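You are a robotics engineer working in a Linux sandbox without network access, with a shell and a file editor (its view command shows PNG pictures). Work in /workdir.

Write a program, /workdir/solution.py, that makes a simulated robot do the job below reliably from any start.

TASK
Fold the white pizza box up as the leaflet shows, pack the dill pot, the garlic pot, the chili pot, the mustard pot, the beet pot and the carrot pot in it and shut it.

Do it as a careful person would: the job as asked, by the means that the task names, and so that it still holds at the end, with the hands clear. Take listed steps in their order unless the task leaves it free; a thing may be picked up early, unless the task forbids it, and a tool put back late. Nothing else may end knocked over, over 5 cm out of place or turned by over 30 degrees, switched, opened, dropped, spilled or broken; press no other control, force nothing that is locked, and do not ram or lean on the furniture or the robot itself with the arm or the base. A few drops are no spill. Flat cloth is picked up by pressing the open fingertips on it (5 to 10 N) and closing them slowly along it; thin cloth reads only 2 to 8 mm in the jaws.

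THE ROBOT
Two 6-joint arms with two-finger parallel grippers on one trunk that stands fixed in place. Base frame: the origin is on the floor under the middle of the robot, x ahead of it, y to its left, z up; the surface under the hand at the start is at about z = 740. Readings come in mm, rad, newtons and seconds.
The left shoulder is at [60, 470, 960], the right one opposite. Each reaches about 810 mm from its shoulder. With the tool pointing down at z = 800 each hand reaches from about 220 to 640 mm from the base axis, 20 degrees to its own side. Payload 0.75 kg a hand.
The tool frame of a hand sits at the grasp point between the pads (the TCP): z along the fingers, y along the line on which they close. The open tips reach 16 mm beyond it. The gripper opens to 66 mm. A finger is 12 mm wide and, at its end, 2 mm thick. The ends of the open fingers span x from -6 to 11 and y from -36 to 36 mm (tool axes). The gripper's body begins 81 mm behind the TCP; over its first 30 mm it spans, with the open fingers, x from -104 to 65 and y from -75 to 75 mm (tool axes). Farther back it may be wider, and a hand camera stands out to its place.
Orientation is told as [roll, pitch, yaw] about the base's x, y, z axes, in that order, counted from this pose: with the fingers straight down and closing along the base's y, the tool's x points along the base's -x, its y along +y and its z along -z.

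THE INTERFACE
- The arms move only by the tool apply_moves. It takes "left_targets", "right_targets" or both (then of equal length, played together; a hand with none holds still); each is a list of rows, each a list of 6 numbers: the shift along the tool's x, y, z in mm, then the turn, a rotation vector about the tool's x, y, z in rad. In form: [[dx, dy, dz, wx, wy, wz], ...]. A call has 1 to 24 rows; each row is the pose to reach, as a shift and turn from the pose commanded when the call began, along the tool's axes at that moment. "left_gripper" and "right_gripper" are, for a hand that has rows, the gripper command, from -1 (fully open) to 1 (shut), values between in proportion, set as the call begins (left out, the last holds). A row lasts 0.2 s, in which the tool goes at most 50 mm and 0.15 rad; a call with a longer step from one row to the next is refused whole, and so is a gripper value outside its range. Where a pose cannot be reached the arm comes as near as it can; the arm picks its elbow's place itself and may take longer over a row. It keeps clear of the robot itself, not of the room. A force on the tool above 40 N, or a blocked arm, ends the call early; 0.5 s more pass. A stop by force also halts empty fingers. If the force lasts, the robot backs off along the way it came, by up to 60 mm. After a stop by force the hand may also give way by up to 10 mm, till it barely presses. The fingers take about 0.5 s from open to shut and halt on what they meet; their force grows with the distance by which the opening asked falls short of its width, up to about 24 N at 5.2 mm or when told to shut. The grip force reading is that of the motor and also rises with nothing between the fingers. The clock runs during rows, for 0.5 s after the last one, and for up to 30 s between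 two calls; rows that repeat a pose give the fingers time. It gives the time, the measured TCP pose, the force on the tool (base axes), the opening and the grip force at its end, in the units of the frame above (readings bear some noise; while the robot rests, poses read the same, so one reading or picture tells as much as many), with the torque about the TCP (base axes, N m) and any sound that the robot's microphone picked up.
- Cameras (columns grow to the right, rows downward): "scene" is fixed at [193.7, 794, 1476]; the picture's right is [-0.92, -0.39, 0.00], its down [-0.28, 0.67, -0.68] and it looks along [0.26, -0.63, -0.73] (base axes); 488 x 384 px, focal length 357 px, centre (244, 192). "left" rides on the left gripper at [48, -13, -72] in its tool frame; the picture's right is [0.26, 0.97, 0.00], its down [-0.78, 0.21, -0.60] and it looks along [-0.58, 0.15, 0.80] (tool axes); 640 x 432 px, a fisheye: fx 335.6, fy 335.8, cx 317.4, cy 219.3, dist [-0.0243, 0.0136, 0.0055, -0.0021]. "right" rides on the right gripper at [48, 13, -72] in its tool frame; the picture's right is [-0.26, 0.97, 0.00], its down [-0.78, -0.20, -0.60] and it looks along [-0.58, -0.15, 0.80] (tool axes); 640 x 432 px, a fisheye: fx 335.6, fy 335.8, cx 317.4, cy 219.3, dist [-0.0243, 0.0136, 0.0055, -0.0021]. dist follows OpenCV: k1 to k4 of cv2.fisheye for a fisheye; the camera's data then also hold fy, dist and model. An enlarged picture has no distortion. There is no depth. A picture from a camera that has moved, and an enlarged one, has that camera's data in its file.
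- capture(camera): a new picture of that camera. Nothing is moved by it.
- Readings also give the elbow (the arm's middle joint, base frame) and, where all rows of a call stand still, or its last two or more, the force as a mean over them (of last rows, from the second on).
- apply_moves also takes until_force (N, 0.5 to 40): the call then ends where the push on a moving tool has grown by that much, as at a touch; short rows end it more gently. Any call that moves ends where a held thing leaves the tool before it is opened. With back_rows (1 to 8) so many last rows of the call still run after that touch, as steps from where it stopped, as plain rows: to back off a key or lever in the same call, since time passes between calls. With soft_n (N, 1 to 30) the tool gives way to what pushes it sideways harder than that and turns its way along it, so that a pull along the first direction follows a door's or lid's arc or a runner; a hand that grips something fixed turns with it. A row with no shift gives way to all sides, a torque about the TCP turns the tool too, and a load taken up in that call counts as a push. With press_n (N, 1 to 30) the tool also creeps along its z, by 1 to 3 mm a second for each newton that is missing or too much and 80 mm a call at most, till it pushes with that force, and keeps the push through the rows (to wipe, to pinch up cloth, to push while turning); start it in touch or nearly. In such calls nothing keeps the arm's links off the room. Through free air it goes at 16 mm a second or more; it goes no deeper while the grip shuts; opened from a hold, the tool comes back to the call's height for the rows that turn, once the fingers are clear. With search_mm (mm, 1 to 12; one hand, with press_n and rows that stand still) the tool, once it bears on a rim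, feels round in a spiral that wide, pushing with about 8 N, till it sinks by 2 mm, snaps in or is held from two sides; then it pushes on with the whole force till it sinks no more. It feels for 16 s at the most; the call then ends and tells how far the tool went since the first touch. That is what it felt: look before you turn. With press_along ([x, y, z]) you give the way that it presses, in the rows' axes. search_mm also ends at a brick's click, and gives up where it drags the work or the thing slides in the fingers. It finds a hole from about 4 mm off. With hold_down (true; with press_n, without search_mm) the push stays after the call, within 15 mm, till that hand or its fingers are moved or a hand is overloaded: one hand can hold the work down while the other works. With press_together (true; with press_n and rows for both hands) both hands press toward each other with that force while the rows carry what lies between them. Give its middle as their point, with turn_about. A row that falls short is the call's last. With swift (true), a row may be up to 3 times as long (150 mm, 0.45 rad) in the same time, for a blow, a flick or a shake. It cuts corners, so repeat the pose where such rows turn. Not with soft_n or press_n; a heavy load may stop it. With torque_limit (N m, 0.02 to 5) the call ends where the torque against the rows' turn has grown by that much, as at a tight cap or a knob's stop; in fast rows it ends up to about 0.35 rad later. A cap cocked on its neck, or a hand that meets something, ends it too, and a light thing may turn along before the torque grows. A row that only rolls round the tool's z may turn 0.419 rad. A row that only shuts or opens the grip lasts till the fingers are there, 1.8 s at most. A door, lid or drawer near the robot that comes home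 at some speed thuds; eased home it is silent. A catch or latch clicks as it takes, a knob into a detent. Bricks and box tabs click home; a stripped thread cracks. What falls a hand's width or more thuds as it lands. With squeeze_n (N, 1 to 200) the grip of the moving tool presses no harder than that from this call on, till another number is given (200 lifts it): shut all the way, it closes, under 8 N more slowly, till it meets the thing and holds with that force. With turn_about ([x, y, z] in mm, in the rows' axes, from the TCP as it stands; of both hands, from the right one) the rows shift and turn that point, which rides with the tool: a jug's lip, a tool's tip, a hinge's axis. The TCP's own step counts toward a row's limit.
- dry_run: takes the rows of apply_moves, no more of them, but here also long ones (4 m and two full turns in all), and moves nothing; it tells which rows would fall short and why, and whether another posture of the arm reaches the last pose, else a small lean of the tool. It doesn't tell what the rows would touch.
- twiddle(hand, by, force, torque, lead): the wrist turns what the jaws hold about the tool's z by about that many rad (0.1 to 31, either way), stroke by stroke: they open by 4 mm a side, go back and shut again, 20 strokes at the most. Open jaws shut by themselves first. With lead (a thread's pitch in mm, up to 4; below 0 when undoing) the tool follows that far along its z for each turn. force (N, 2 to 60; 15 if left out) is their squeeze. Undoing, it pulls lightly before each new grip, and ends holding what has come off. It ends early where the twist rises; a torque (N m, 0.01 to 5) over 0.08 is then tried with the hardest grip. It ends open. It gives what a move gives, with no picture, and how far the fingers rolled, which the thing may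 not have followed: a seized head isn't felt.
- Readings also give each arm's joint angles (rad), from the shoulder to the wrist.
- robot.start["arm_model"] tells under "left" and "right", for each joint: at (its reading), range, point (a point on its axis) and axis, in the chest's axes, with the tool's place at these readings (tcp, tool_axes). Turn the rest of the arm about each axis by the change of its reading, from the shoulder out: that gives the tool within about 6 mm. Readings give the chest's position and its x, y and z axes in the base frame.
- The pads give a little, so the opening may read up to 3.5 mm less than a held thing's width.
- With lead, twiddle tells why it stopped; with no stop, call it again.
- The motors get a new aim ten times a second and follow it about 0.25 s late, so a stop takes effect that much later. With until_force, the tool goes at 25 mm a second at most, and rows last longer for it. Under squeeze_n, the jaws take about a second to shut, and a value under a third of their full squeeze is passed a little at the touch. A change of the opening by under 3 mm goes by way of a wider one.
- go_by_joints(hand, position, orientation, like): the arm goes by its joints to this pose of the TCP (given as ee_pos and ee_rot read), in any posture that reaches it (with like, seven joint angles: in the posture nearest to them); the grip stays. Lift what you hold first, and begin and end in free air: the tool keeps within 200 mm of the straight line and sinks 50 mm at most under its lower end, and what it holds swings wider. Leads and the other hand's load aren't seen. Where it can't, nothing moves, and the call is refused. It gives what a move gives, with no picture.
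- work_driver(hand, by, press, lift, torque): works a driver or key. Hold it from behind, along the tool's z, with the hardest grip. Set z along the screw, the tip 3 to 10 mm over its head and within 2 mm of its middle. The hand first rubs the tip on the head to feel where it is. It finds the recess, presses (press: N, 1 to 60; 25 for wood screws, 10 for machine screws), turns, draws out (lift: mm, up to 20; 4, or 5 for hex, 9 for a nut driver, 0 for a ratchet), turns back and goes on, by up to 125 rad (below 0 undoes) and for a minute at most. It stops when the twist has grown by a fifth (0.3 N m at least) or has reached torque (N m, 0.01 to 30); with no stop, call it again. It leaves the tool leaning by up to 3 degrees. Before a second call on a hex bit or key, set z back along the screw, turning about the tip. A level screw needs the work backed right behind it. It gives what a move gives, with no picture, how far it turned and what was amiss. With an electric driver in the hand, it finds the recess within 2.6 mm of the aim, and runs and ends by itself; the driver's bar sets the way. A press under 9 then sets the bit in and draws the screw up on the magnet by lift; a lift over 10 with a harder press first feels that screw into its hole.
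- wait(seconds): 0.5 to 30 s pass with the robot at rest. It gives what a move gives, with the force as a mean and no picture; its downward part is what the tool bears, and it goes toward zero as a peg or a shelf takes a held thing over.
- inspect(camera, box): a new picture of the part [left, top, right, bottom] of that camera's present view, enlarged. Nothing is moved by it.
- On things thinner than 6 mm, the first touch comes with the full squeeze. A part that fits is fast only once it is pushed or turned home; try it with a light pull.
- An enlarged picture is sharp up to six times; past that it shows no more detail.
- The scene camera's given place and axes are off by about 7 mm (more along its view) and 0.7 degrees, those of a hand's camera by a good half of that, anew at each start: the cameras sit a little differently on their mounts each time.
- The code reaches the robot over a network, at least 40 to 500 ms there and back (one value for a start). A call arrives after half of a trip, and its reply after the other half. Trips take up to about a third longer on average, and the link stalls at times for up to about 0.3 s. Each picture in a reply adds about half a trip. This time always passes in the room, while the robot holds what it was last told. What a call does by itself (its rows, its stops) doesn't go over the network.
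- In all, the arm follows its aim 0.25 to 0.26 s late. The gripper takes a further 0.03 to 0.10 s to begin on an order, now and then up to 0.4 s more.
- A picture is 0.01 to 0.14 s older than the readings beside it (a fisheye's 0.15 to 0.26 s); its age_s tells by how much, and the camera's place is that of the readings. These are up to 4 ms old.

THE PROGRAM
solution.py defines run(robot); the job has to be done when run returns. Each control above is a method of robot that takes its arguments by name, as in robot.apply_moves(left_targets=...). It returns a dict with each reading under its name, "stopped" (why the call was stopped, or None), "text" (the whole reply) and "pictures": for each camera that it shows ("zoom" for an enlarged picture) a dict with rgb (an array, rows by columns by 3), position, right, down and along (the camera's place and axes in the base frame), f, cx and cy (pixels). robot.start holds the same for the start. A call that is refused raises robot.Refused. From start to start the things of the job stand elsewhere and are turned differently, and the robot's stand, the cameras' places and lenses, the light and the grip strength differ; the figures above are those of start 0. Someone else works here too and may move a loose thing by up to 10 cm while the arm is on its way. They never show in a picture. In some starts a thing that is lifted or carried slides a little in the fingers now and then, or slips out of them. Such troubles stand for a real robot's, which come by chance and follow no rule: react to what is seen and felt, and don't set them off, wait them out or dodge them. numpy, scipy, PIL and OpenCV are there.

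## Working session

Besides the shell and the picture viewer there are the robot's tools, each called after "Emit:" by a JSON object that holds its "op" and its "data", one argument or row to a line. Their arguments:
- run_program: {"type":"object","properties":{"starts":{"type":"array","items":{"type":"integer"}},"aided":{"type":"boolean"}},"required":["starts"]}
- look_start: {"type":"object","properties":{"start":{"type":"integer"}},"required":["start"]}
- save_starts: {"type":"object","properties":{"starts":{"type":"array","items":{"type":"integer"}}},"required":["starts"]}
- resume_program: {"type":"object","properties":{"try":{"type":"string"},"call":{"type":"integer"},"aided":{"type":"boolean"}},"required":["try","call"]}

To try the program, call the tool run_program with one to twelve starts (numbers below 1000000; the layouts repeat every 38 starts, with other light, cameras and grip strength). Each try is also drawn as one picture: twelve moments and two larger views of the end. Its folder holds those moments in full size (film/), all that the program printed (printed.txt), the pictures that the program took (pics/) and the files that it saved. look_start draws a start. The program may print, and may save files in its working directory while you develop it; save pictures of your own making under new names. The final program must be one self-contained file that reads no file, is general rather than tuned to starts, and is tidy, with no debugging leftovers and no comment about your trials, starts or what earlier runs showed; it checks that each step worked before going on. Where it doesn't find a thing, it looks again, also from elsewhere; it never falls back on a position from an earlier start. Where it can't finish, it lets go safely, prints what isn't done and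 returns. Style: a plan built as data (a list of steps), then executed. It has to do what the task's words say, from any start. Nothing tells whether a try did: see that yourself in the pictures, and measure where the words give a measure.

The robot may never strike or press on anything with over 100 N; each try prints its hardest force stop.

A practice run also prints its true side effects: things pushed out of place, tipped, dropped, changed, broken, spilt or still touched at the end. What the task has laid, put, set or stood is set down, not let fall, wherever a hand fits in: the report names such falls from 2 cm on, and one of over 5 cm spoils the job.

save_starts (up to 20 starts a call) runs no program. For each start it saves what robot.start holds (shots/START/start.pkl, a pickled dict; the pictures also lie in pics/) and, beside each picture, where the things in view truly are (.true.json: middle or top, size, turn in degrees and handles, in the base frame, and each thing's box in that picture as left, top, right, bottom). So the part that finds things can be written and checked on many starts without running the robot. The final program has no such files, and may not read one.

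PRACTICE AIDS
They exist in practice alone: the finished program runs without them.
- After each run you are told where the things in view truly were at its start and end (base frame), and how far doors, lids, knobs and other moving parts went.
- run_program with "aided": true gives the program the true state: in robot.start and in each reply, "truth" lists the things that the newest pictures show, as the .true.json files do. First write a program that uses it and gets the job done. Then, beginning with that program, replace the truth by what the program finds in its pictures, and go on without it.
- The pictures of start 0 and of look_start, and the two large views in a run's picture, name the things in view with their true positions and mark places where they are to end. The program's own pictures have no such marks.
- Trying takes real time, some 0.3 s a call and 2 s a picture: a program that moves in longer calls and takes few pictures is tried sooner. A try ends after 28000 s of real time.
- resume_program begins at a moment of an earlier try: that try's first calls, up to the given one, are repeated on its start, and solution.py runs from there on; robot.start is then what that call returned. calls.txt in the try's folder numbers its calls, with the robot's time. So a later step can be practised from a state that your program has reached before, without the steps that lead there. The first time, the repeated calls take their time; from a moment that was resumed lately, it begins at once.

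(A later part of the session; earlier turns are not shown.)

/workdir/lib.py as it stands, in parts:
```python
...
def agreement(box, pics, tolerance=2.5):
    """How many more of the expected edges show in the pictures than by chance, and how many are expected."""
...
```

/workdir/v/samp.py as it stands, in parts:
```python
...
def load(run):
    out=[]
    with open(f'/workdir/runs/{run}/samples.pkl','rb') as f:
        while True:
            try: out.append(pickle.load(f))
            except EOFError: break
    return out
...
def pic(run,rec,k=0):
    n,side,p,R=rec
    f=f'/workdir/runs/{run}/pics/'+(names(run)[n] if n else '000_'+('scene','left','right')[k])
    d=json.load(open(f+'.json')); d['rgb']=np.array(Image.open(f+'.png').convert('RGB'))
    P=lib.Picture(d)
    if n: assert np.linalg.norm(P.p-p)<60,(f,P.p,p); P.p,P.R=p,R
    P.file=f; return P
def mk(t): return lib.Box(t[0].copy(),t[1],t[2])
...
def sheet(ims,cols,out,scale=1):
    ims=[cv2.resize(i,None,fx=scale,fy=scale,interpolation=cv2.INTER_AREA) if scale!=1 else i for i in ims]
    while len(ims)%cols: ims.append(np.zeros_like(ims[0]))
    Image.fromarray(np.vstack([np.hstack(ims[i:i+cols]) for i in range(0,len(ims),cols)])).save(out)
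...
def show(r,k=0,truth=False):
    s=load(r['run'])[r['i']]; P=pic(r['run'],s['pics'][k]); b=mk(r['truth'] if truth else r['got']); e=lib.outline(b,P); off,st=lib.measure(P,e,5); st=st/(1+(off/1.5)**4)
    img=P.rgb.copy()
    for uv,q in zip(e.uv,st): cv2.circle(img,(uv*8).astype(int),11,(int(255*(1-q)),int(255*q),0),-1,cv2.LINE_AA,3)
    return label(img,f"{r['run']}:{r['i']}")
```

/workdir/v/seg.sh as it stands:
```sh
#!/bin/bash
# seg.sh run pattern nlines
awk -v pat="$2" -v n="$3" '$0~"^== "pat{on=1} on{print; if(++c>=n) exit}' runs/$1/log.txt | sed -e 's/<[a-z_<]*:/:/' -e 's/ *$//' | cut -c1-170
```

```bash
cd /workdir; python v/roll.py 062; v/seg.sh 062_start85 "fold up the back" 400 | grep -E "TRACK|>>|!!" | cut -c1-220
```

```text
062_start76 [R-17,-101 z14 s88,88] 15w8:58/7 17:59/6 17w10:61/6 29:61/7 29w10:62/7 29w9:63/6 29w16:73/13 29w15:72/12 14:70/11 14w9:73/7 24:74/6 24w9:74/6 24w14:81/8 CLICK
062_start77 [R-16,-113 z17 s88,88] 16w8:57/7 19:58/7 19w9:63/6 27:70/9 32:70/9 32w11:70/9 32w8:73/6 32w10:86/6 CLICK
062_start78 [R-16,-101 z13 s88,88] 15w8:58/6 17:59/6 17w9:62/6 28:70/8 33:70/8 33w10:70/8 33w8:71/6 33w9:84/7 CLICK
062_start79 [R-15,-100 z17 s88,88] 16w8:58/6 16:59/6 16w9:60/7 25:67/6 33:82/7 CLICK
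062_start80 [R-16,-98 z8 s88,88] 17w8:58/7 21:59/7 21w9:67/6 30:70/8 30w10:70/8 30w9:71/6 30w9:87/7 CLICK
062_start81 [R-17,-113 z7 s88,88] 16w8:59/6 16:59/7 16w10:63/6 29:63/7 29w10:67/6 27:70/6 31:81/7 CLICK
062_start82 [R-17,-100 z14 s88,88] 17w9:58/7 21:59/7 21w9:65/6 25:76/7 -1:81/8 CLICK
062_start83 [R-18,-101 z12 s88,88] 17w8:58/7 15:59/7 19:60/6 19w8:62/7 29:70/8 29w13:64/10 1:88/6 CLICK
062_start84 [R-14,-113 z14 s88,88] 16w8:57/7 17:58/7 17w9:61/7 27:66/6 4:64/11 21:66/6 21w9:68/6 28:80/7 CLICK
062_start85 [R-14,-99 z18 s89,89] 17w12:46/12 20:53/8 20w10:58/7 28:64/6 28w10:74/7 29:81/6 CLICK
062_start86 [R-15,-96 z8 s88,88] 14w9:58/7 20:59/7 20w9:60/6 32:60/6 32w9:60/7 32w9:61/6 32w9:61/6 32w16:72/12 16:70/9 3:64/13 6:62/13 6w9:62/7 11:63/6 25:63/6 25w9:64/6 25w16:72/12 31:72/12 31w10:73/7 34:74/7 34w9:76/6 34w13:89/7 CLICK
062_start87 [R-14,-99 z18 s89,89] 17w9:56/7 19:58/7 19w9:61/7 26:68/6 28:80/7 28w9:80/7 CLICK
1304 TRACK 1 1.17 ok  [397.6 150.5] -6.8 fw=91 wt=82 iw=98 lf=73 ls=89 lfe=90 lbe=87 llw=94 rs=89 rfe=90 rbe=87 rlw=90 ERR [-0.2 -0.1] 0.2 wt-7 iw+8 0.1s
1307 TRACK 1 0.77 no  [397.9 150.4] -6.8 fw=90 wt=82 iw=98 lf=71 ls=89 lfe=90 lbe=85 llw=94 rs=89 rfe=90 rbe=86 rlw=89 ERR [-0.8 -0.2] 0.1 wt-7 iw+8 0.1s
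1310 TRACK 2 1.18 ok  [397.8 150.4] -6.7 fw=91 wt=82 iw=98 lf=71 ls=89 lfe=90 lbe=85 llw=94 rs=88 rfe=90 rbe=86 rlw=89 ERR [-1.3 -0.2] 0.2 wt-7 iw+8 0.2s
1339 TRACK 1 0.65 no bw,l [396.5 148.3] -7.1 fw=90 wt=82 iw=98 bw=17 l=-3 lf=73 ls=89 lfe=90 lbe=87 llw=94 rs=88 rfe=90 rbe=87 rlw=89 ERR [-0.8  0.5] -0.1 wt-7 iw+8 bw+17
1342 TRACK 2 0.43 no bw,l [396.2 148. ] -7.1 fw=91 wt=82 iw=98 bw=17 l=-3 lf=74 ls=89 lfe=90 lbe=87 llw=94 rs=89 rfe=90 rbe=87 rlw=89 ERR [-1.3  0.2] -0.1 wt-7 iw+8 bw+17
1345 TRACK 3 0.43 no bw,l [394.9 148.3] -7.7 fw=92 wt=82 iw=98 bw=16 l=-3 lf=74 ls=91 lfe=90 lbe=88 llw=93 rs=88 rfe=90 rbe=87 rlw=90 ERR [-1.5  0.3] -0.6 wt-7 iw+8 bw+16
1348 TRACK 4 0.37 no bw,l [395.1 148.4] -7.6 fw=92 wt=82 iw=98 bw=16 l=-3 lf=74 ls=90 lfe=90 lbe=88 llw=94 rs=88 rfe=90 rbe=87 rlw=89 ERR [-1.5  0.5] -0.5 wt-7 iw+8 bw+16
1352 TRACK 5 0.38 no bw,l [395.3 148.3] -7.6 fw=91 wt=82 iw=98 bw=16 l=-3 lf=74 ls=90 lfe=90 lbe=88 llw=93 rs=88 rfe=90 rbe=87 rlw=90 ERR [-1.3  0.4] -0.5 wt-7 iw+8 bw+16
>> Trouble (fold up the back wall and the lid): the box cannot be made out
1362 TRACK 1 0.98 no bw,l [394.7 137.4] -7.5 fw=90 wt=82 iw=98 bw=17 l=-3 lf=73 ls=89 lfe=90 lbe=87 llw=93 rs=88 rfe=90 rbe=87 rlw=89 ERR [-0.8  0.7] 0.0 wt-7 iw+8 0.7s
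1365 TRACK 2 0.71 no bw,l [394.  137.1] -7.6 fw=90 wt=82 iw=98 bw=16 l=-3 lf=73 ls=90 lfe=90 lbe=87 llw=93 rs=88 rfe=90 rbe=87 rlw=89 ERR [-1.3  0.2] -0.1 wt-7 iw+8 1.3s
1368 TRACK 3 0.59 no bw,l [394.6 136.9] -7.5 fw=90 wt=82 iw=98 bw=16 l=-2 lf=73 ls=89 lfe=90 lbe=87 llw=94 rs=89 rfe=90 rbe=87 rlw=89 ERR [-0.8  0.1] 0.0 wt-7 iw+8 4.9s
1372 TRACK 4 0.59 no bw,l [394.1 137.2] -7.6 fw=90 wt=82 iw=98 bw=16 l=-2 lf=73 ls=89 lfe=90 lbe=87 llw=94 rs=89 rfe=90 rbe=87 rlw=89 ERR [-1.3  0.4] -0.1 wt-7 iw+8 6.0s
1376 TRACK 5 0.58 ok bw,l [394.  137.1] -7.6 fw=91 wt=82 iw=98 bw=17 l=-3 lf=74 ls=89 lfe=90 lbe=87 llw=94 rs=89 rfe=90 rbe=87 rlw=90 ERR [-1.3  0.3] -0.1 wt-7 iw+8 6.7s
1402 TRACK 1 0.40 no bw,l [396.1 139.4] -7.9 fw=90 wt=82 iw=98 bw=44 l=13 lf=74 ls=89 lfe=90 lbe=89 llw=94 rs=88 rfe=90 rbe=89 rlw=89 ERR [-0.7  0.2] -0.2 wt-7 iw+8 0.7s
1405 TRACK 2 0.40 no bw,l [396.1 139.1] -7.8 fw=91 wt=82 iw=98 bw=44 l=13 lf=74 ls=89 lfe=90 lbe=88 llw=94 rs=89 rfe=90 rbe=89 rlw=89 ERR [-0.8 -0.1] -0.1 wt-7 iw+8 1.4s
1408 TRACK 3 0.31 no bw,l [396.  139.5] -7.8 fw=91 wt=82 iw=98 bw=45 l=12 lf=74 ls=89 lfe=90 lbe=89 llw=94 rs=88 rfe=90 rbe=89 rlw=89 ERR [-1.1  0.3] -0.1 wt-7 iw+8 l-4 3
1411 TRACK 4 0.32 no bw,l [396.1 139.6] -7.8 fw=90 wt=82 iw=98 bw=45 l=11 lf=74 ls=89 lfe=90 lbe=89 llw=94 rs=88 rfe=90 rbe=89 rlw=90 ERR [-1.   0.4] -0.1 wt-7 iw+8 l-4 3
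1415 TRACK 5 0.37 no bw,l [396.2 139.6] -7.8 fw=90 wt=82 iw=98 bw=45 l=11 lf=74 ls=89 lfe=90 lbe=89 llw=94 rs=89 rfe=90 rbe=89 rlw=90 ERR [-0.9  0.4] -0.1 wt-7 iw+8 l-4 6
>> Trouble (fold up the back wall and the lid): the box cannot be made out
1420 TRACK 1 0.34 no bw,l [396. 140.] -7.9 fw=90 wt=82 iw=98 bw=44 l=13 lf=74 ls=89 lfe=90 lbe=89 llw=94 rs=88 rfe=90 rbe=90 rlw=89 ERR [-1.2  0.8] -0.2 wt-7 iw+8 1.3s
1423 TRACK 2 0.40 no bw,l [396.  139.7] -7.8 fw=90 wt=82 iw=98 bw=44 l=14 lf=73 ls=89 lfe=90 lbe=89 llw=95 rs=89 rfe=90 rbe=90 rlw=90 ERR [-1.2  0.5] -0.1 wt-7 iw+8 2.7s
1426 TRACK 3 0.41 no bw,l [396.  139.8] -7.9 fw=90 wt=82 iw=98 bw=44 l=14 lf=73 ls=89 lfe=90 lbe=89 llw=94 rs=89 rfe=90 rbe=90 rlw=90 ERR [-1.2  0.6] -0.2 wt-7 iw+8 3.0s
1430 TRACK 4 0.37 no bw,l [396.  139.7] -7.9 fw=90 wt=82 iw=98 bw=44 l=14 lf=73 ls=89 lfe=90 lbe=89 llw=94 rs=89 rfe=90 rbe=90 rlw=90 ERR [-1.2  0.5] -0.2 wt-7 iw+8 4.0s
1434 TRACK 5 0.53 ok bw,l [396.4 140.2] -7.8 fw=89 wt=82 iw=98 bw=45 l=13 lf=73 ls=89 lfe=90 lbe=90 llw=94 rs=89 rfe=90 rbe=90 rlw=90 ERR [-0.9  1. ] -0.1 wt-7 iw+8 6.6s
1462 TRACK 1 0.83 no bw,l [392.6 135.2] -7.6 fw=89 wt=82 iw=98 bw=48 l=10 lf=73 ls=89 lfe=90 lbe=90 llw=96 rs=87 rfe=90 rbe=91 rlw=90 ERR [-1.8  2.3] -0.1 wt-7 iw+8 bw+5 
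1465 TRACK 2 0.81 no bw,l [391.  134.4] -7.9 fw=89 wt=82 iw=98 bw=45 l=13 lf=73 ls=93 lfe=90 lbe=90 llw=96 rs=85 rfe=90 rbe=89 rlw=87 ERR [-2.7  1.3] -0.4 wt-7 iw+8 rs-4 
1468 TRACK 3 0.56 no bw,l [391.4 133.8] -7.8 fw=90 wt=82 iw=98 bw=44 l=14 lf=73 ls=92 lfe=90 lbe=89 llw=96 rs=86 rfe=90 rbe=89 rlw=87 ERR [-2.4  0.7] -0.3 wt-7 iw+8 4.9s
1472 TRACK 4 0.38 no bw,l [393.4 133.8] -7.6 fw=89 wt=82 iw=98 bw=46 l=12 lf=73 ls=90 lfe=90 lbe=89 llw=94 rs=88 rfe=90 rbe=90 rlw=89 ERR [-0.9  1. ] -0.1 wt-7 iw+8 4.2s
1476 TRACK 5 0.44 no bw,l [394.  133.4] -7.5 fw=90 wt=82 iw=98 bw=45 l=13 lf=73 ls=89 lfe=90 lbe=89 llw=93 rs=89 rfe=90 rbe=89 rlw=90 ERR [-0.4  0.7] 0.0 wt-7 iw+8 6.6s
>> Trouble (fold up the back wall and the lid): the box cannot be made out
>> Not done: fold up the back wall and the lid; pack the six pots; shut the lid
```

```bash
cd /workdir; cat src/3_see.py src/3b_track.py
```

```text
# ---------------------------------------------------------------------------------------------------------- pictures

class Picture:
    """A picture with its camera's lens and pose."""

    def __init__(self, data):
        self.rgb = data['rgb']
        self.p = np.array(data['position'], float)
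        u, _, v = np.linalg.svd(np.c_[data['right'], data['down'], data['along']])
        self.R = u @ v
        self.f = vec(data['f'], data.get('fy', data['f']))
        self.c = vec(data['cx'], data['cy']) - .5
        self.dist = data['dist'] if data.get('model') == 'fisheye' else None
        self.joints = None
        soft = cv2.GaussianBlur(self.rgb.astype('f4'), (0, 0), .7)
        red, blue, bright = soft[..., 0], soft[..., 2], soft.max(2)
        pale = (blue > .6 * red) & (bright > 90)
        white = np.percentile(blue[pale], 80) if pale.sum() > 200 else 180.0
        dark = cv2.morphologyEx((bright < .42 * white).astype('u1'), cv2.MORPH_OPEN, np.ones((7, 7)))
        self.dark = cv2.dilate(dark, np.ones((7, 7))).astype('f4')  # where the robot hides the scene
        hidden = np.where(self.dark, np.nan, 0).astype('f4')
        self.card = hidden + np.maximum(blue - .35 * red, 0) / white  # high on white card, low on wood and cut edges
        self.neutral = hidden + np.clip((blue / (red + 5) - .5) / .2, 0, 1)

    def project(self, points, p=None, R=None):
        x = (points - (self.p if p is None else p)) @ (self.R if R is None else R)
        if self.dist is None:
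            return self.c + self.f * x[..., :2] / np.maximum(x[..., 2:], 1)
        r = np.hypot(x[..., 0], x[..., 1]) + 1e-9
        t = np.arctan2(r, x[..., 2])
        return self.c + self.f * x[..., :2] * (t * np.polyval([*self.dist[::-1], 1], t * t) / r)[..., None]


def sample(image, uv, fill=0):
    if not uv.size:
        return np.zeros(uv.shape[:-1] + image.shape[2:])
    flat = np.asarray(uv, 'f4').reshape(len(uv), -1, 2)
    out = cv2.remap(image.astype('f4', copy=False), flat[..., 0], flat[..., 1], cv2.INTER_LINEAR, borderValue=fill)
    return out.reshape(uv.shape[:-1] + image.shape[2:])


# The outlines of the open fingertips in the left camera, about their usual pixels.
FINGERTIPS = [(vec(213, 141), np.array([[-48.1, -7.1], [1.7, -15.6], [-1.7, 15.6], [-20.7, 52.9]]), 1),
              (vec(419.5, 191), np.array([[44.7, 11.1], [6.3, -13.0], [-6.3, 13.0], [1.0, 52.4]]), -1)]


def find_fingertips(pic, side):
    bright = cv2.GaussianBlur(pic.rgb.astype('f4').max(2), (0, 0), .7)
    contrast = np.log(bright + 20)

    def mirrored(uv):
        return uv if side == 'left' else uv * [-1, 1] + [2 * pic.c[0], 0]

    tips = []
    for usual, shape, turn in FINGERTIPS:
        points = np.concatenate([a + np.outer(np.linspace(.12, .88, 12), b - a) for a, b in zip(shape, shape[1:])])
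        along = np.diff(shape, axis=0)
        outward = np.repeat(turn * along[:, ::-1] * [1, -1] / norm(along)[:, None], 12, axis=0)
        grid = usual + np.mgrid[-28:29, -28:29].reshape(2, -1, 1).transpose(1, 2, 0)
        outside, inside = (sample(contrast, mirrored(grid + points + k * outward)) for k in (2, -2))
        tip = grid[np.minimum(outside - inside, .7).mean(1).argmax(), 0]
        steps = np.arange(-5, 5.1, .5)
        for spread in (2, .8, .8):
            profile = sample(bright, mirrored((tip + points)[:, None] + outward[:, None] * steps[:, None]))
            rise = np.maximum(profile[:, 2:] - profile[:, :-2], 0) ** 2
            offset = rise @ steps[1:-1] / (rise.sum(1) + 1e-6)
            weight = np.minimum(rise.max(1) / 300, 1) / (1 + (offset / spread) ** 2)
            tip = tip + np.linalg.solve(outward.T @ (outward * weight[:, None]) + 1e-3 * np.eye(2),
                                        outward.T @ (weight * offset))
        tips.append(mirrored(tip))
    return np.array(tips)


# ------------------------------------------------------------------------------------------------------ seeing the box

# Points at which white card should end in a picture, and the directions across the edge, in space and in pixels.
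Outline = namedtuple('Outline', 'slab point across uv step weight')


def outline(box, pic):
    frames = box.frames()
    R, p = (np.array([frames[name][i] for name in SLABS]) for i in (0, 1))
    eye = np.einsum('sj,sjk->sk', pic.p - p, R)
    slab, point, outward = RIMS[:, 0].astype(int), RIMS[:, 1:4], RIMS[:, 4:]
    sight = eye[slab] - point
    above, beside = eye[slab, 2] - CARD / 2, (sight * outward).sum(1)
    near = (above > 0) == (point[:, 2] > 0)
    weight = np.hypot(above, beside)
    across = (abs(above)[:, None] * outward - np.outer(beside * np.sign(above), UP)) / weight[:, None]
    weight /= norm(sight)
    point = np.einsum('njk,nk->nj', R[slab], point) + p[slab]
    uv = pic.project(point)
    use = (near | (beside > 0)) & (sample(pic.dark, uv, 1) < .3)
    slab, point, across, uv, weight, near = (a[use] for a in (slab, point, across, uv, weight, near))
    across = np.einsum('njk,nk->nj', R[slab], across)

    # Cast a ray on either side of each point, to see what the picture should show there.
    margin = across * norm(point - pic.p)[:, None] / 200
    rays = (np.r_[point - margin, point + margin] - pic.p).astype('f4')
    height = PLANES[..., 3] - np.einsum('skj,sj->sk', PLANES[..., :3], eye) + 1e-6
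    normals = (np.einsum('sij,skj->ski', R, PLANES[..., :3]) / height[..., None]).astype('f4')
    nearness, behind = normals @ rays.T, np.float32(2 ** 30) * (height > 0)[..., None]
    entering = nearness + behind
    enter, leave = entering.min(1), (nearness + (behind - 2 ** 30)).max(1)
    enter *= enter > np.maximum(leave, 0)
    first, hit = enter.argmax(0), enter.max(0) > 0
    plane = entering[first, :, np.arange(len(rays))].argmin(1)
    white, own = (hit * PLANES[first, plane, 4]).reshape(2, -1), (hit & (first == np.tile(slab, 2))).reshape(2, -1)
    sign = (white[0] - white[1]) * np.where(near, own.any(0), own[0] & (abs(PLANES[first, plane, 2])[:len(slab)] < .5))
    slab, point, across, uv, weight = (a[sign != 0] for a in (slab, point, across * sign[:, None], uv, weight))
    return Outline(slab, point, across, uv, pic.project(point + across) - uv, weight)


def measure(pic, edges, reach):
    """How far each edge lies from where it is expected (mm), and how plainly it shows (0 to 1)."""
    scale = norm(edges.step)
    offset, strength = find_card_edges(pic, edges.uv, edges.step / scale[:, None], reach)
    return offset / scale, strength


def find_card_edges(pic, uv, outward, reach):
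    steps = np.arange(-reach - 2, reach + 2.1, .5)
    card = sample(pic.card, uv[:, None] + outward[:, None] * steps[:, None], np.nan)
    drop = np.nan_to_num(card[:, :-4] - card[:, 4:])
    before, mid, after = drop[:, :-2], drop[:, 1:-1], drop[:, 2:]
    contrast = np.nan_to_num(mid / (card[:, :-6] + card[:, 6:] + .1))
    strength = np.clip((contrast - .1) / .25, 0, 1) * ((mid >= before) & (mid > after) & (before > 0) & (after > 0))
    at = np.arange(len(uv)), (strength / (1 + (steps[3:-3] / reach) ** 2)).argmax(1)
    curvature = np.minimum(before[at] - 2 * mid[at] + after[at], -1e-6)
    offset = steps[3:-3][at[1]] + .25 * (before[at] - after[at]) / curvature
    return np.clip(offset, -reach, reach), strength[at]


def agreement(box, pics, tolerance=2.5):
    """How many more of the expected edges show in the pictures than by chance, and how many are expected."""
    found = expected = 0
    for pic in pics:
        edges = outline(box, pic)
        offset, strength = measure(pic, edges, 5)
        found += edges.weight @ (strength / (1 + (offset / tolerance) ** 4))
        expected += edges.weight.sum()
    return found - .35 * expected, expected


def search_pose(box, pics, reach, turn, step=4, without=()):
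    """The box shifted and turned to where its outline fits best."""
    shifts = np.arange(-reach, reach + 1, step)
    shifts = np.array(list(product(shifts, shifts, [0])), 'f4')
    turns = np.arange(-turn, turn + .1, step * .6)
    score = -1e-5 * ((shifts ** 2).sum(1) + 9 * turns[:, None] ** 2)
    for pic in pics:
        edges = outline(box, pic)
        use = np.flatnonzero(~CARRIED[edges.slab][:, [HINGES.index(name) for name in without]].any(1))[::2]
        for k, angle in enumerate(turns):
            points = (edges.point[use] - box.centre) @ rot_z(angle).T + box.centre
            margin = pic.project(points + step * edges.across[use] @ rot_z(angle).T) - pic.project(points)
            uv = pic.project(points + shifts[:, None])
            drop = sample(pic.neutral, uv - margin, np.nan) - sample(pic.neutral, uv + margin, np.nan)
            score[k] += np.nan_to_num(drop - .2) @ edges.weight[use]
    k, i = np.unravel_index(score.argmax(), score.shape)
    return Box(box.centre + shifts[i], box.yaw + turns[k], box.angle)


# Two hinges that fold together are searched as one: how much of their total falls to the first.
PAIRS = {'inner wall': ('wall top', (0, 76, 100, 124), (0, 3, 22, 44)),
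         'lid': ('back wall', (0, 14, 57, 106, 150, 181), (0, 16, 42, 51, 80, 88))}


def search_hinge(box, pics, name):
    """The box with the angle at this hinge that fits best, and by how much that beats any far different angle."""
    if name in PAIRS:
        first, totals, shares = PAIRS[name]
        angles = np.r_[box.total(first, name), np.arange(-2, 184) if name == 'lid' else np.arange(-2, 125, 3)]
        shares = np.interp(angles, totals, shares)
        boxes = [box.bent((first, name), (share, a - share)) for a, share in zip(angles, shares)]
    else:
        angles = np.r_[box.angle[name], np.arange(-3, 108, 3)]
        boxes = [box.bent([name], [a]) for a in angles]
    if name == 'front wall':  # it stands upright only with the inner wall rolled in, and else that springs out again
        loose = (35, 77) if box.total(*FRONT[1:]) > 150 else [box.angle[other] for other in FRONT[1:]]
        boxes = [box.bent(FRONT, (a, *(loose if a < 78 else (82, 98)))) for a in angles]
    boxes[0] = box
    unlikely = abs(angles - angles[0]) / 40 + np.clip(.55 * angles[0] - angles, 0, 30) / 3  # a crease stays bent
    score = np.array([agreement(other, pics)[0] for other in boxes]) - unlikely
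    best = score.argmax()
    return boxes[best], score[best] - score[abs(angles - angles[best]) > 25].max()


def leeway(box, moved):
    """How far the box may be from what is known of it: its shift (x, y, z), its turn and each hinge's angle."""
    frames = box.frames()
    slack = {name: 20 if name in moved and name != 'wall top' else .3 if frames[name][0][2, 2] > .99 else 3.5
             for name in HINGES}
    if box.angle['front wall'] > 78:
        slack['inner wall'] = 3.5
    if box.total(*COVER) > 168:
        slack['back wall'] = .8
    return vec(50, 50, 1.5, 20, *slack.values())


def sensitivity(box, edges, pivot):
    """How each edge moves with each of these, when the box turns about `pivot`."""
    frames = [(*frame, PANELS[name]) for name, frame in box.frames().items()][1:]
    axes = np.array([UP] + [R @ level(panel.facing - 90) for R, _, panel in frames])
    pivots = np.array([pivot] + [R @ vec(*panel.hinge, CARD / 2) + p for R, p, panel in frames])
    turning = np.radians(np.cross(edges.point[:, None] - pivots, edges.across[:, None]) * axes).sum(2)
    turning[:, 1:] *= CARRIED[edges.slab]
    return np.c_[edges.across, turning]


def doubt_left(box, pics, moved, pivot):
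    """How uncertain the place of `pivot` and the hinges that moved would be after pictures from these poses."""
    known = np.diag(leeway(box, moved) ** -2)
    for pic in pics:
        edges = outline(box, pic)
        J = sensitivity(box, edges, pivot)
        known += J.T * edges.weight * np.minimum(norm(edges.step), 1.4) ** 2 / 3 @ J
    doubt = np.sqrt(np.diag(np.linalg.inv(known)))
    return doubt[:2].max() + 2 * doubt[3] + sum(doubt[4 + HINGES.index(name)] for name in moved) / 6


def refine(box, prior, pics, moved, pivot, reaches=(9, 6, 4, 3)):
    """Fit the pose and the angles to the edges nearby. Returns the box and how uncertain the place of `pivot` is."""
    start, x, spread = box, vec(0, 0, 0, 0, *box.angle.values()), leeway(box, moved)
    usual = vec(0, 0, 0, 0, *((box if name in moved else prior).angle[name] for name in HINGES))
    for reach in reaches:
        rows = []
        for pic in pics:
            edges = outline(box, pic)
            offset, strength = measure(pic, edges, reach)
            rows.append(np.c_[sensitivity(box, edges, pivot), offset, strength * edges.weight])
        rows, change = np.concatenate(rows), np.zeros(len(x))
        J, offset, weight = rows[:, :-2], rows[:, -2], rows[:, -1]
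        for scale in (reach / 2, reach / 3, reach / 4, reach / 4):
            weighted = J.T * weight / (1 + ((offset - J @ change) / scale) ** 2) / 1.2 ** 2
            covariance = np.linalg.inv(weighted @ J + np.diag(spread ** -2))
            change = covariance @ (weighted @ offset + (usual - x) / spread ** 2)
        x += change
        box = Box(pivot + rot_z(x[3]) @ (start.centre - pivot) + x[:3], start.yaw + x[3], zip(HINGES, x[4:]))
    box.centre[2] = prior.centre[2]
    return box, np.sqrt(np.diag(covariance)[:2].max())


def track(box, pics, moved, pivot):
    """The box as pictures show it, and how sure that is: 1 or more is certain, under 0.5 is a mere guess."""
    span = (40, 9.6) if len(pics) < 3 else (108, 25.2, 6) if len(pics) < 5 else (180, 59.4, 9)
    starts = [search_pose(box, pics, *span, without=without) for without in dict.fromkeys([(), moved])]
    if moved and moved[0] != 'back wall' and box.total(*moved) < 60:
        starts += [search_pose(box.bent(moved[-1:], [angle]), pics, *span) for angle in (48, 74)]
    options = []
    for k, start in enumerate(starts):
        if all(norm(start.centre - other.centre) > 5 for other in starts[:k]):
            guess = refine(start, box, pics, moved, pivot, (9, 5))[0].bent(moved, [box.angle[name] for name in moved])
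            margins = []
            for name in moved:
                if name not in ('wall top', 'back wall') and (name != 'inner wall' or guess.angle['front wall'] < 78):
                    guess, margin = search_hinge(guess, pics, name)
                    margins.append(margin)
            guess, doubt = refine(guess, box, pics, moved, pivot)
            options.append((*agreement(guess, pics), guess, doubt, margins))
    found, expected, guess, doubt, margins = max(options, key=lambda option: option[0])
    margins += [(found - other[0]) / 2 for other in options if norm(other[2].centre - guess.centre) > 6]
    return guess, min(found / (.15 * expected + 6), 1 / doubt, .5 + min(margins, default=9) / 8)


def fit_flat(pic, box):
    """Match the flat blank with the camera's pose left free: points of the blank, their pixels and normals; or None."""
    box, pic = search_pose(box, [pic], 60, 10.8, 6), copy(pic)
    for reach in (16, 12, 8, 5, 3, 3):
        edges = outline(box, pic)
        offset, strength = measure(pic, edges, reach)
        scale = norm(edges.step)
        J, change = np.c_[edges.across, np.cross(edges.point - box.centre, edges.across)] * scale[:, None], np.zeros(6)
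        for _ in range(4):
            miss = offset * scale - J @ change
            weighted = J.T * strength / (max(.5, reach / 5) ** 2 + miss ** 2)
            change = np.linalg.solve(weighted @ J + np.diag([.001] * 3 + [400] * 3), weighted @ (offset * scale))
        back = rot(-change[3:])
        pic.p, pic.R = box.centre + back @ (pic.p - box.centre - change[:3]), back @ pic.R
    found = strength > .5
    if (found & (abs(miss) < 1)).sum() < .55 * len(found) + 10:
        return None
    pixels, normals = edges.uv + edges.step * offset[:, None], edges.step / scale[:, None]
    return box.local(edges.point[found]), pixels[found], normals[found]


def find_blank(pic):
    """The flat blank, wherever it lies within the arms' reach; or None."""
    box = search_pose(Box(vec(430, 190, TABLE), 0), [pic], 200, 60, 10)
    return search_pose(box, [pic], 18, 7.2, 6) if fit_flat(pic, box) else None


# ---------------------------------------------------------------------------------------- seeing the pots and the table

# Each pot's rim against its label, from palest to deepest, as logarithms: red over green, green over blue, and red.
POTS = {'dill pot': ((-.1, .4, -.6), (-.47, .35, -1.15)), 'garlic pot': ((0, -.15, -.6), (-.3, -.43, -1.13)),
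        'chili pot': ((.68, .06, -.3), (1.25, .15, -.22)), 'mustard pot': ((.2, .57, -.1), (.22, 1.2, -.06)),
        'beet pot': ((.38, -.12, -.5), (.62, -.45, -.72)), 'carrot pot': ((.48, .38, -.12), (.65, 1, -.08))}
POT_RADIUS, POT_HEIGHT, LABEL_RADIUS = 21, 25, 17


def table_grid(step, z):
    """Points over the table; rows run along x and columns along y."""
    x, y = np.mgrid[190:800:step, -440:760:step]
    return np.dstack([x, y, np.full(x.shape, z)]).astype(float)


def find_pots(pic, box):
    """The pots whose lids a picture shows from above: a white label within a coloured rim."""
    rgb = np.where(pic.dark[..., None], np.nan, pic.rgb).astype('f4')
    pale = rgb.min(2)
    grid = table_grid(2, TABLE + POT_HEIGHT)
    spokes = np.array([level(a) for a in range(0, 360, 15)])
    flat = np.pad(np.log(sample(pale, pic.project(grid), np.nan) + 25), 10, constant_values=np.nan)
    score = np.zeros(grid.shape[:2])
    for spoke in spokes:
        corners = np.rint(10 + np.outer((7, 10), spoke[:2])).astype(int)
        inner, outer = (flat[i:i + grid.shape[0], j:j + grid.shape[1]] for i, j in corners)
        score += np.nan_to_num(np.clip(inner - outer, -.4, .4)) / len(spokes)
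    near = norm((grid - pic.p)[..., :2]) < 1.3 * (pic.p[2] - grid[..., 2])
    seen = {}
    for top in grid[(score > .17) & (score == ndimage.maximum_filter(score, 9)) & near]:
        top = top + CARD * UP * in_box(box, top)
        radii = np.arange(11, 23, .5)
        for spread in (3, 1.5, 1):
            profile = sample(pale, pic.project(top + spokes[:, None] * radii[:, None]), np.nan)
            drop = np.nan_to_num((profile[:, :-4] - profile[:, 4:]) / (np.nanmax(profile) + 1))
            offset = radii[2:-2][(drop / (1 + ((radii[2:-2] - LABEL_RADIUS) / 4) ** 2)).argmax(1)] - LABEL_RADIUS
            shown = np.isfinite(profile[:, 8:]).all(1)
            weight = shown * (drop.max(1) > .1) / (1 + (offset / spread) ** 2)
            top = top + np.linalg.solve(spokes.T * weight @ spokes + .1 * np.eye(3), spokes.T @ (weight * offset))
        on_rim = shown & (drop.max(1) > .1) & (abs(offset) < 1.6)
        if on_rim.sum() < max(14, .85 * shown.sum()):
            continue
        label, rim = (np.nanmedian(sample(rgb, pic.project(top + r * spokes[on_rim])), 0) for r in (13.5, 19.2))
        red, green, blue = np.log((rim + 1) / (label + 1))
        colour = vec(red - green, green - blue, red)
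        miss, name = min((norm(colour - np.linspace(*shades)).min(), name) for name, shades in POTS.items())
        if miss < .33 and miss - on_rim.sum() / 50 < seen.get(name, (1,))[0]:
            seen[name] = miss - on_rim.sum() / 50, vec(*top[:2], box.centre[2] + CARD * in_box(box, top))
    return {name: p for name, (_, p) in seen.items()}


def wood_at(pic, points):
    """For each point: 1 if the picture shows bare wood in line with it, -1 for anything else, 0 if it does not tell."""
    hue = np.diff(np.log(cv2.blur(pic.rgb, (3, 3)) + 8.)) * (1 - pic.dark[..., None])
    table = sample(hue, pic.project(table_grid(8, TABLE)))
    odd = ndimage.binary_opening(norm(hue - np.median(table[table.sum(2) < -.45], 0)) > .2, np.ones((4, 4)))
    return np.rint(sample((1 - pic.dark) * (1 - 2 * odd), pic.project(points)))


def see_table(pic):
    """A grid over the table, and what the picture shows of it from above."""
    grid = table_grid(4, TABLE)
    return grid, wood_at(pic, grid) * (norm((grid - pic.p)[..., :2]) < 1.3 * (pic.p[2] - TABLE))


def free_run(pic, box):
    """The y up to which the table is bare beyond the end of the flat blank."""
    grid, seen = see_table(pic)
    things = grid[(seen < 0) & (abs(grid[..., 0] - 435) < 105) & (grid[..., 1] > 420)]
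    return things[distance_to(box.balls(), things) > 22, 1].min(initial=700) - 8


def bare_spots(pics, known):
    """Spots in front of the robot that pictures show to be well clear of everything but the `known` points."""
    grids, seen = zip(*map(see_table, pics))
    grid, bare, shown = grids[0], np.max(seen, 0) > 0, np.any(seen, 0)
    things = grid[shown & ~bare]
    things = things[distance_to(known, things) > 45]
    spots = np.array(list(product(range(315, 631, 15), range(-295, 120, 15), [TABLE])))
    return spots[(distance_to(things, spots) > 58) & (distance_to(grid[~shown], spots) > 10)]


def find_things(pics, known):
    """What else stands on the table, as spheres: columns, leaning like a leaflet, that hide the wood."""
    grid = np.array([table_grid(14, TABLE + z) + [.3 * z, 0, 0] for z in range(0, 300, 20)])
    seen = np.array([wood_at(pic, grid) for pic in pics])
    solid = (seen.max(0) < 1) & (seen.min(0) < 0)
    solid[0] &= (distance_to(known, grid[0].reshape(-1, 3)).reshape(solid[0].shape) > 40) & (grid[0, ..., 0] > 290)
    solid[0] = ndimage.binary_opening(solid[0], np.ones((2, 2)))
    solid = np.logical_and.accumulate(solid)
    points = grid[solid & ~ndimage.binary_erosion(solid, border_value=1)]
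    return np.c_[points, np.full(len(points), 8)]
```

```bash
cd /workdir; ls v/ | head -80; ls runs/062_start85/pics | tail -30; grep TRACK runs/062_start85/log.txt | awk '{print $1,$3,$4,$5,$6}' | tr '\n' ';'
```

```text
a.png
b.png
chk.py
chk2.py
chk3.py
chk4.py
chk5.py
ev.py
evp.py
m0.txt
m1.txt
map.py
rep.py
roll.py
rolls.py
samp.py
scenes0.png
scenes12.png
scenes24.png
scenes36.png
seg.sh
sum.sh
things.pkl
things.py
tops.py
tops2.py
tray.py
wing.png
739_left.json
739_left.png
765_left.json
765_left.png
791_left.json
791_left.png
821_left.json
821_left.png
833_left.json
833_left.png
836_left.json
836_left.png
863_left.json
863_left.png
866_left.json
866_left.png
892_left.json
892_left.png
919_left.json
919_left.png
941_left.json
941_left.png
952_left.json
952_left.png
955_left.json
955_left.png
973_left.json
973_left.png
976_left.json
976_left.png
67 1 2.65 ok ls;90 1 2.61 ok ls;115 1 2.36 ok ls;144 1 2.28 ok ls;155 1 1.62 ok [409.5;158 1 1.15 ok ls;186 1 1.75 ok ls;189 1 2.24 ok rs;212 1 1.61 ok rs;237 1 2.53 ok rs;266 1 1.96 ok rs;280 1 1.62 ok [413.7;283 1 2.33 ok rs;309 1 1.58 ok rs;312 1 1.68 ok rfe;340 1 1.99 ok rfe;366 1 1.75 ok rfe;393 1 1.88 ok rfe;407 1 1.62 ok [413.4;410 1 1.12 ok lfe;439 1 1.16 ok lfe;465 1 1.73 ok lfe;468 1 1.57 ok rbe;497 1 1.46 ok rbe;524 1 2.05 ok rbe;555 1 2.13 ok rbe;583 1 2.13 ok rbe;586 1 1.76 ok lbe;614 1 1.73 ok lbe;642 1 2.12 ok lbe;671 1 1.73 ok lbe;682 1 1.54 ok [411.3;685 1 1.82 ok wt,iw;710 1 1.71 ok wt,iw;735 1 1.63 ok wt,iw;764 1 1.62 ok wt,iw;776 1 1.19 ok [414.2;779 1 1.64 ok wt,iw;805 1 1.54 ok wt,iw;808 1 1.67 ok fw,wt,iw;834 1 1.46 ok fw,wt,iw;860 1 1.20 ok fw,wt,iw;882 1 1.57 ok fw,wt,iw;892 1 1.33 ok [409.6;895 1 1.27 ok ls,rs;913 1 1.55 ok rs;916 1 1.64 ok fw,wt,iw;973 1 0.82 no fw,wt,iw;976 2 1.27 ok fw,wt,iw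;987 1 1.22 ok [415.;990 1 1.77 ok rlw;1014 1 1.26 ok rlw;1040 1 1.44 ok rlw;1068 1 1.33 ok rlw;1081 1 1.09 ok [416.2;1085 1 1.41 ok rlw;1112 1 1.07 ok rlw;1115 1 1.86 ok llw;1138 1 1.89 ok llw;1160 1 1.36 ok llw;1187 1 1.42 ok llw;1215 1 1.24 ok llw;1218 1 1.16 ok lf;1242 1 1.13 ok lf;1266 1 1.31 ok lf;1294 1 1.39 ok lf;1304 1 1.17 ok [397.6;1307 1 0.77 no [397.9;1310 2 1.18 ok [397.8;1339 1 0.65 no bw,l;1342 2 0.43 no bw,l;1345 3 0.43 no bw,l;1348 4 0.37 no bw,l;1352 5 0.38 no bw,l;1362 1 0.98 no bw,l;1365 2 0.71 no bw,l;1368 3 0.59 no bw,l;1372 4 0.59 no bw,l;1376 5 0.58 ok bw,l;1402 1 0.40 no bw,l;1405 2 0.40 no bw,l;1408 3 0.31 no bw,l;1411 4 0.32 no bw,l;1415 5 0.37 no bw,l;1420 1 0.34 no bw,l;1423 2 0.40 no bw,l;1426 3 0.41 no bw,l;1430 4 0.37 no bw,l;1434 5 0.53 ok bw,l;1462 1 0.83 no bw,l;1465 2 0.81 no bw,l;1468 3 0.56 no bw,l;1472 4 0.38 no bw,l;1476 5 0.44 no bw,l;
```

```bash
cd /workdir; cat v/samp.py; cat v/rep.py; cat v/ev.py | head -60; ls runs/062_start85/pics | grep -E "^(1339|1402|1420|1307)"
```

```text
import sys,pickle,json,os,re,functools,numpy as np,cv2
sys.path.insert(0,'/workdir')
from PIL import Image
import lib
def load(run):
    out=[]
    with open(f'/workdir/runs/{run}/samples.pkl','rb') as f:
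        while True:
            try: out.append(pickle.load(f))
            except EOFError: break
    return out
@functools.cache
def names(run):
    calls={int(m.group(1)) for l in open(f'/workdir/runs/{run}/log.txt') for m in [re.match(r'(\d+) [a-z_<]',l)] if m}
    fs=sorted((f[:-4] for f in os.listdir(f'/workdir/runs/{run}/pics') if f.endswith('png') and not f.startswith('000')),key=lambda f:int(f.split('_')[0]))
    caps=[n for n in range(1,max(calls)+3) if n not in calls]
    return dict(zip(caps,fs))
def pic(run,rec,k=0):
    n,side,p,R=rec
    f=f'/workdir/runs/{run}/pics/'+(names(run)[n] if n else '000_'+('scene','left','right')[k])
    d=json.load(open(f+'.json')); d['rgb']=np.array(Image.open(f+'.png').convert('RGB'))
    P=lib.Picture(d)
    if n: assert np.linalg.norm(P.p-p)<60,(f,P.p,p); P.p,P.R=p,R
    P.file=f; return P
def mk(t): return lib.Box(t[0].copy(),t[1],t[2])
def draw(P,box,img=None,col=(0,255,0),k=1):
    img=cv2.resize(P.rgb,None,fx=k,fy=k,interpolation=cv2.INTER_CUBIC) if img is None else img
    for n,(R,p) in box.frames().items():
        c=np.array(lib.PANELS[n].corners); c=np.c_[c,np.full(len(c),1.5)]@R.T+p
        pts=np.concatenate([np.linspace(a,b,8) for a,b in zip(c,np.roll(c,-1,0))])
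        cv2.polylines(img,[((P.project(pts)+.5)*k*8-4).astype('i4')],True,col,1,cv2.LINE_AA,3)
    return img
def sheet(ims,cols,out,scale=1):
    ims=[cv2.resize(i,None,fx=scale,fy=scale,interpolation=cv2.INTER_AREA) if scale!=1 else i for i in ims]
    while len(ims)%cols: ims.append(np.zeros_like(ims[0]))
    Image.fromarray(np.vstack([np.hstack(ims[i:i+cols]) for i in range(0,len(ims),cols)])).save(out)
def label(img,t):
    cv2.putText(img,str(t),(4,20),0,.65,(0,0,0),4); cv2.putText(img,str(t),(4,20),0,.65,(255,255,0),1); return img
def show(r,k=0,truth=False):
    s=load(r['run'])[r['i']]; P=pic(r['run'],s['pics'][k]); b=mk(r['truth'] if truth else r['got']); e=lib.outline(b,P); off,st=lib.measure(P,e,5); st=st/(1+(off/1.5)**4)
    img=P.rgb.copy()
    for uv,q in zip(e.uv,st): cv2.circle(img,(uv*8).astype(int),11,(int(255*(1-q)),int(255*q),0),-1,cv2.LINE_AA,3)
    return label(img,f"{r['run']}:{r['i']}")
import sys; sys.path.insert(0,'/workdir/v')
from samp import *
import collections
np.set_printoptions(precision=1,suppress=True,linewidth=220)
R=pickle.load(open('/tmp/ev.pkl','rb')); AB=lambda n:''.join(w[0] for w in n.split())
lim=float(sys.argv[1]) if len(sys.argv)>1 else 7
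st=collections.defaultdict(list); bad=[]
for r in R:
    g,t=mk(r['got']),mk(r['truth']); h=lib.PANELS[r['moved'][0]].hinge if r['moved'] and set(r['moved'])!=set(lib.SIDES) else (0,0)
    d=t.local(g.at(*h))[:2]-h; e={n:g.angle[n]-t.angle[n] for n in r['moved']}
    if 'wall top' in e: e['inner wall']+=e.pop('wall top')
    if 'back wall' in e: e['lid']+=e['back wall']
    if r['step'].startswith('fold up the back') and t.angle['back wall']<3 and g.angle['back wall']>10: e={}
    e.update({n:g.angle[n]-t.angle[n] for n in lib.HINGES if n not in r['moved'] and abs(g.angle[n]-t.angle[n])>9 and n.endswith(('side','wing','back ear'))})
    r['d'],r['e']=d,e; m=max([abs(v) for v in e.values()]+[0]); f,x,doubt,mar=r['info'][:4]
    st[r['step'][:24]].append((np.linalg.norm(d)*r['ok'],m*r['ok'],f/max(x,1)+.35,r['time'],r['ok'],*d))
    if (np.linalg.norm(d)>3.8 or m>lim) and (r['ok'] or len(sys.argv)>3): bad.append(f"{r['run'][1:3]}/{r['run'].split('start')[1]}:{r['i']} {'ok' if r['ok'] else 'NO'} {d} "+' '.join(f'{AB(n)}{t.angle[n]:.0f}{v:+.0f}' for n,v in e.items() if abs(v)>lim/2)+f' fit {f/max(x,1)+.35:.2f} n{x:.0f} sp{doubt:.1f} m{np.array(mar)}')
for k,v in st.items():
    v=np.array(v); print(f'{k:25}',len(v),'pos',np.percentile(v[:,0],[50,90,100]),'ang',np.percentile(v[:,1],[50,90,100]),'fit %.2f %.2f'%(v[:,2].min(),np.median(v[:,2])),'t %.2f'%v[:,3].mean(),'ok %.2f'%v[:,4].mean(),'why fit/sp/m',[sum(f(r['info']) for r in R if r['step'][:24]==k) for f in (lambda i:int(i[0]<.27*i[1]),lambda i:int(i[2]>1),lambda i:int(min(i[3],default=9)<4))])
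print(len(bad)); print('\n'.join(bad[:int(sys.argv[2]) if len(sys.argv)>2 else 45]))
import os; os.environ['OMP_NUM_THREADS']='1'; os.environ['OPENBLAS_NUM_THREADS']='1'
import sys,time,glob; sys.path.insert(0,'/workdir/v')
from samp import *
from multiprocessing import Pool
cv2.setNumThreads(1)
pat=sys.argv[1]; filt=sys.argv[2] if len(sys.argv)>2 else ''; every=int(sys.argv[3]) if len(sys.argv)>3 else 1
def one(run):
    out=[]
    for i,s in enumerate(load(run)):
        if s['kind']!='track' or not re.search(filt,s['step']) or i%every or not s['truth']: continue
        try: P=[pic(run,r) for r in s['pics']]
        except AssertionError: continue
        if s['step'].startswith('roll') and s['moved']==('front wall',): s['moved']=lib.FRONT
        t0=time.process_time(); b,sure=lib.track(mk(s['prior']),P,s['moved'],s['pivot']); ok=sure>=1-.12*(len(P)-1)
        out.append(dict(run=run,i=i,step=s['step'],moved=s['moved'],ok=ok,sure=sure,got=(b.centre,b.yaw,b.angle),truth=s['truth'],prior=s['prior'],info=lib.track.info,time=time.process_time()-t0,n=len(P),eye=P[0].p))
    return out
if __name__=='__main__':
    runs=sorted(os.path.basename(r) for p in pat.split(',') for r in glob.glob(f'/workdir/runs/{p}'))
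    with Pool(2) as p: R=sum(p.map(one,runs,1),[])
    pickle.dump(R,open('/tmp/ev.pkl','wb'))
1420_left.json
1420_left.png
```

```bash
cd /workdir; cat > v/s85.py <<'EOF'
import sys; sys.path.insert(0,'/workdir/v')
from samp import *
run='062_start85'; S=load(run); ims=[]
for i,s in enumerate(S):
    if s['kind']=='track' and len(s['pics'])==5 and s['pics'][0][0] in (1402,1339):
        b=mk(s['got'])
        for k in range(3):
            ims.append(show(dict(run=run,i=i,got=s['got']),k))
        for r in s['pics']:
            P=pic(run,r); f,x=lib.agreement(b,[P]); print(r[0],P.p.round(),'%.2f'%(f/x+.35),'%.0f'%x)
sheet(ims,3,'v/a.png',.9)
EOF
python v/s85.py
```

```text
1339 [ 344.  229. 1111.] 0.49 213
1342 [ 420.  328. 1134.] 0.38 128
1345 [ 355.  301. 1240.] 0.36 184
1348 [ 378.  207. 1260.] 0.42 200
1352 [ 471.  236. 1167.] 0.37 161
1402 [ 341.  255. 1111.] 0.43 180
1405 [ 419.  316. 1135.] 0.39 188
1408 [ 365.  190. 1241.] 0.39 202
1411 [ 398.  207. 1258.] 0.40 153
1415 [ 468.  223. 1169.] 0.43 190
```

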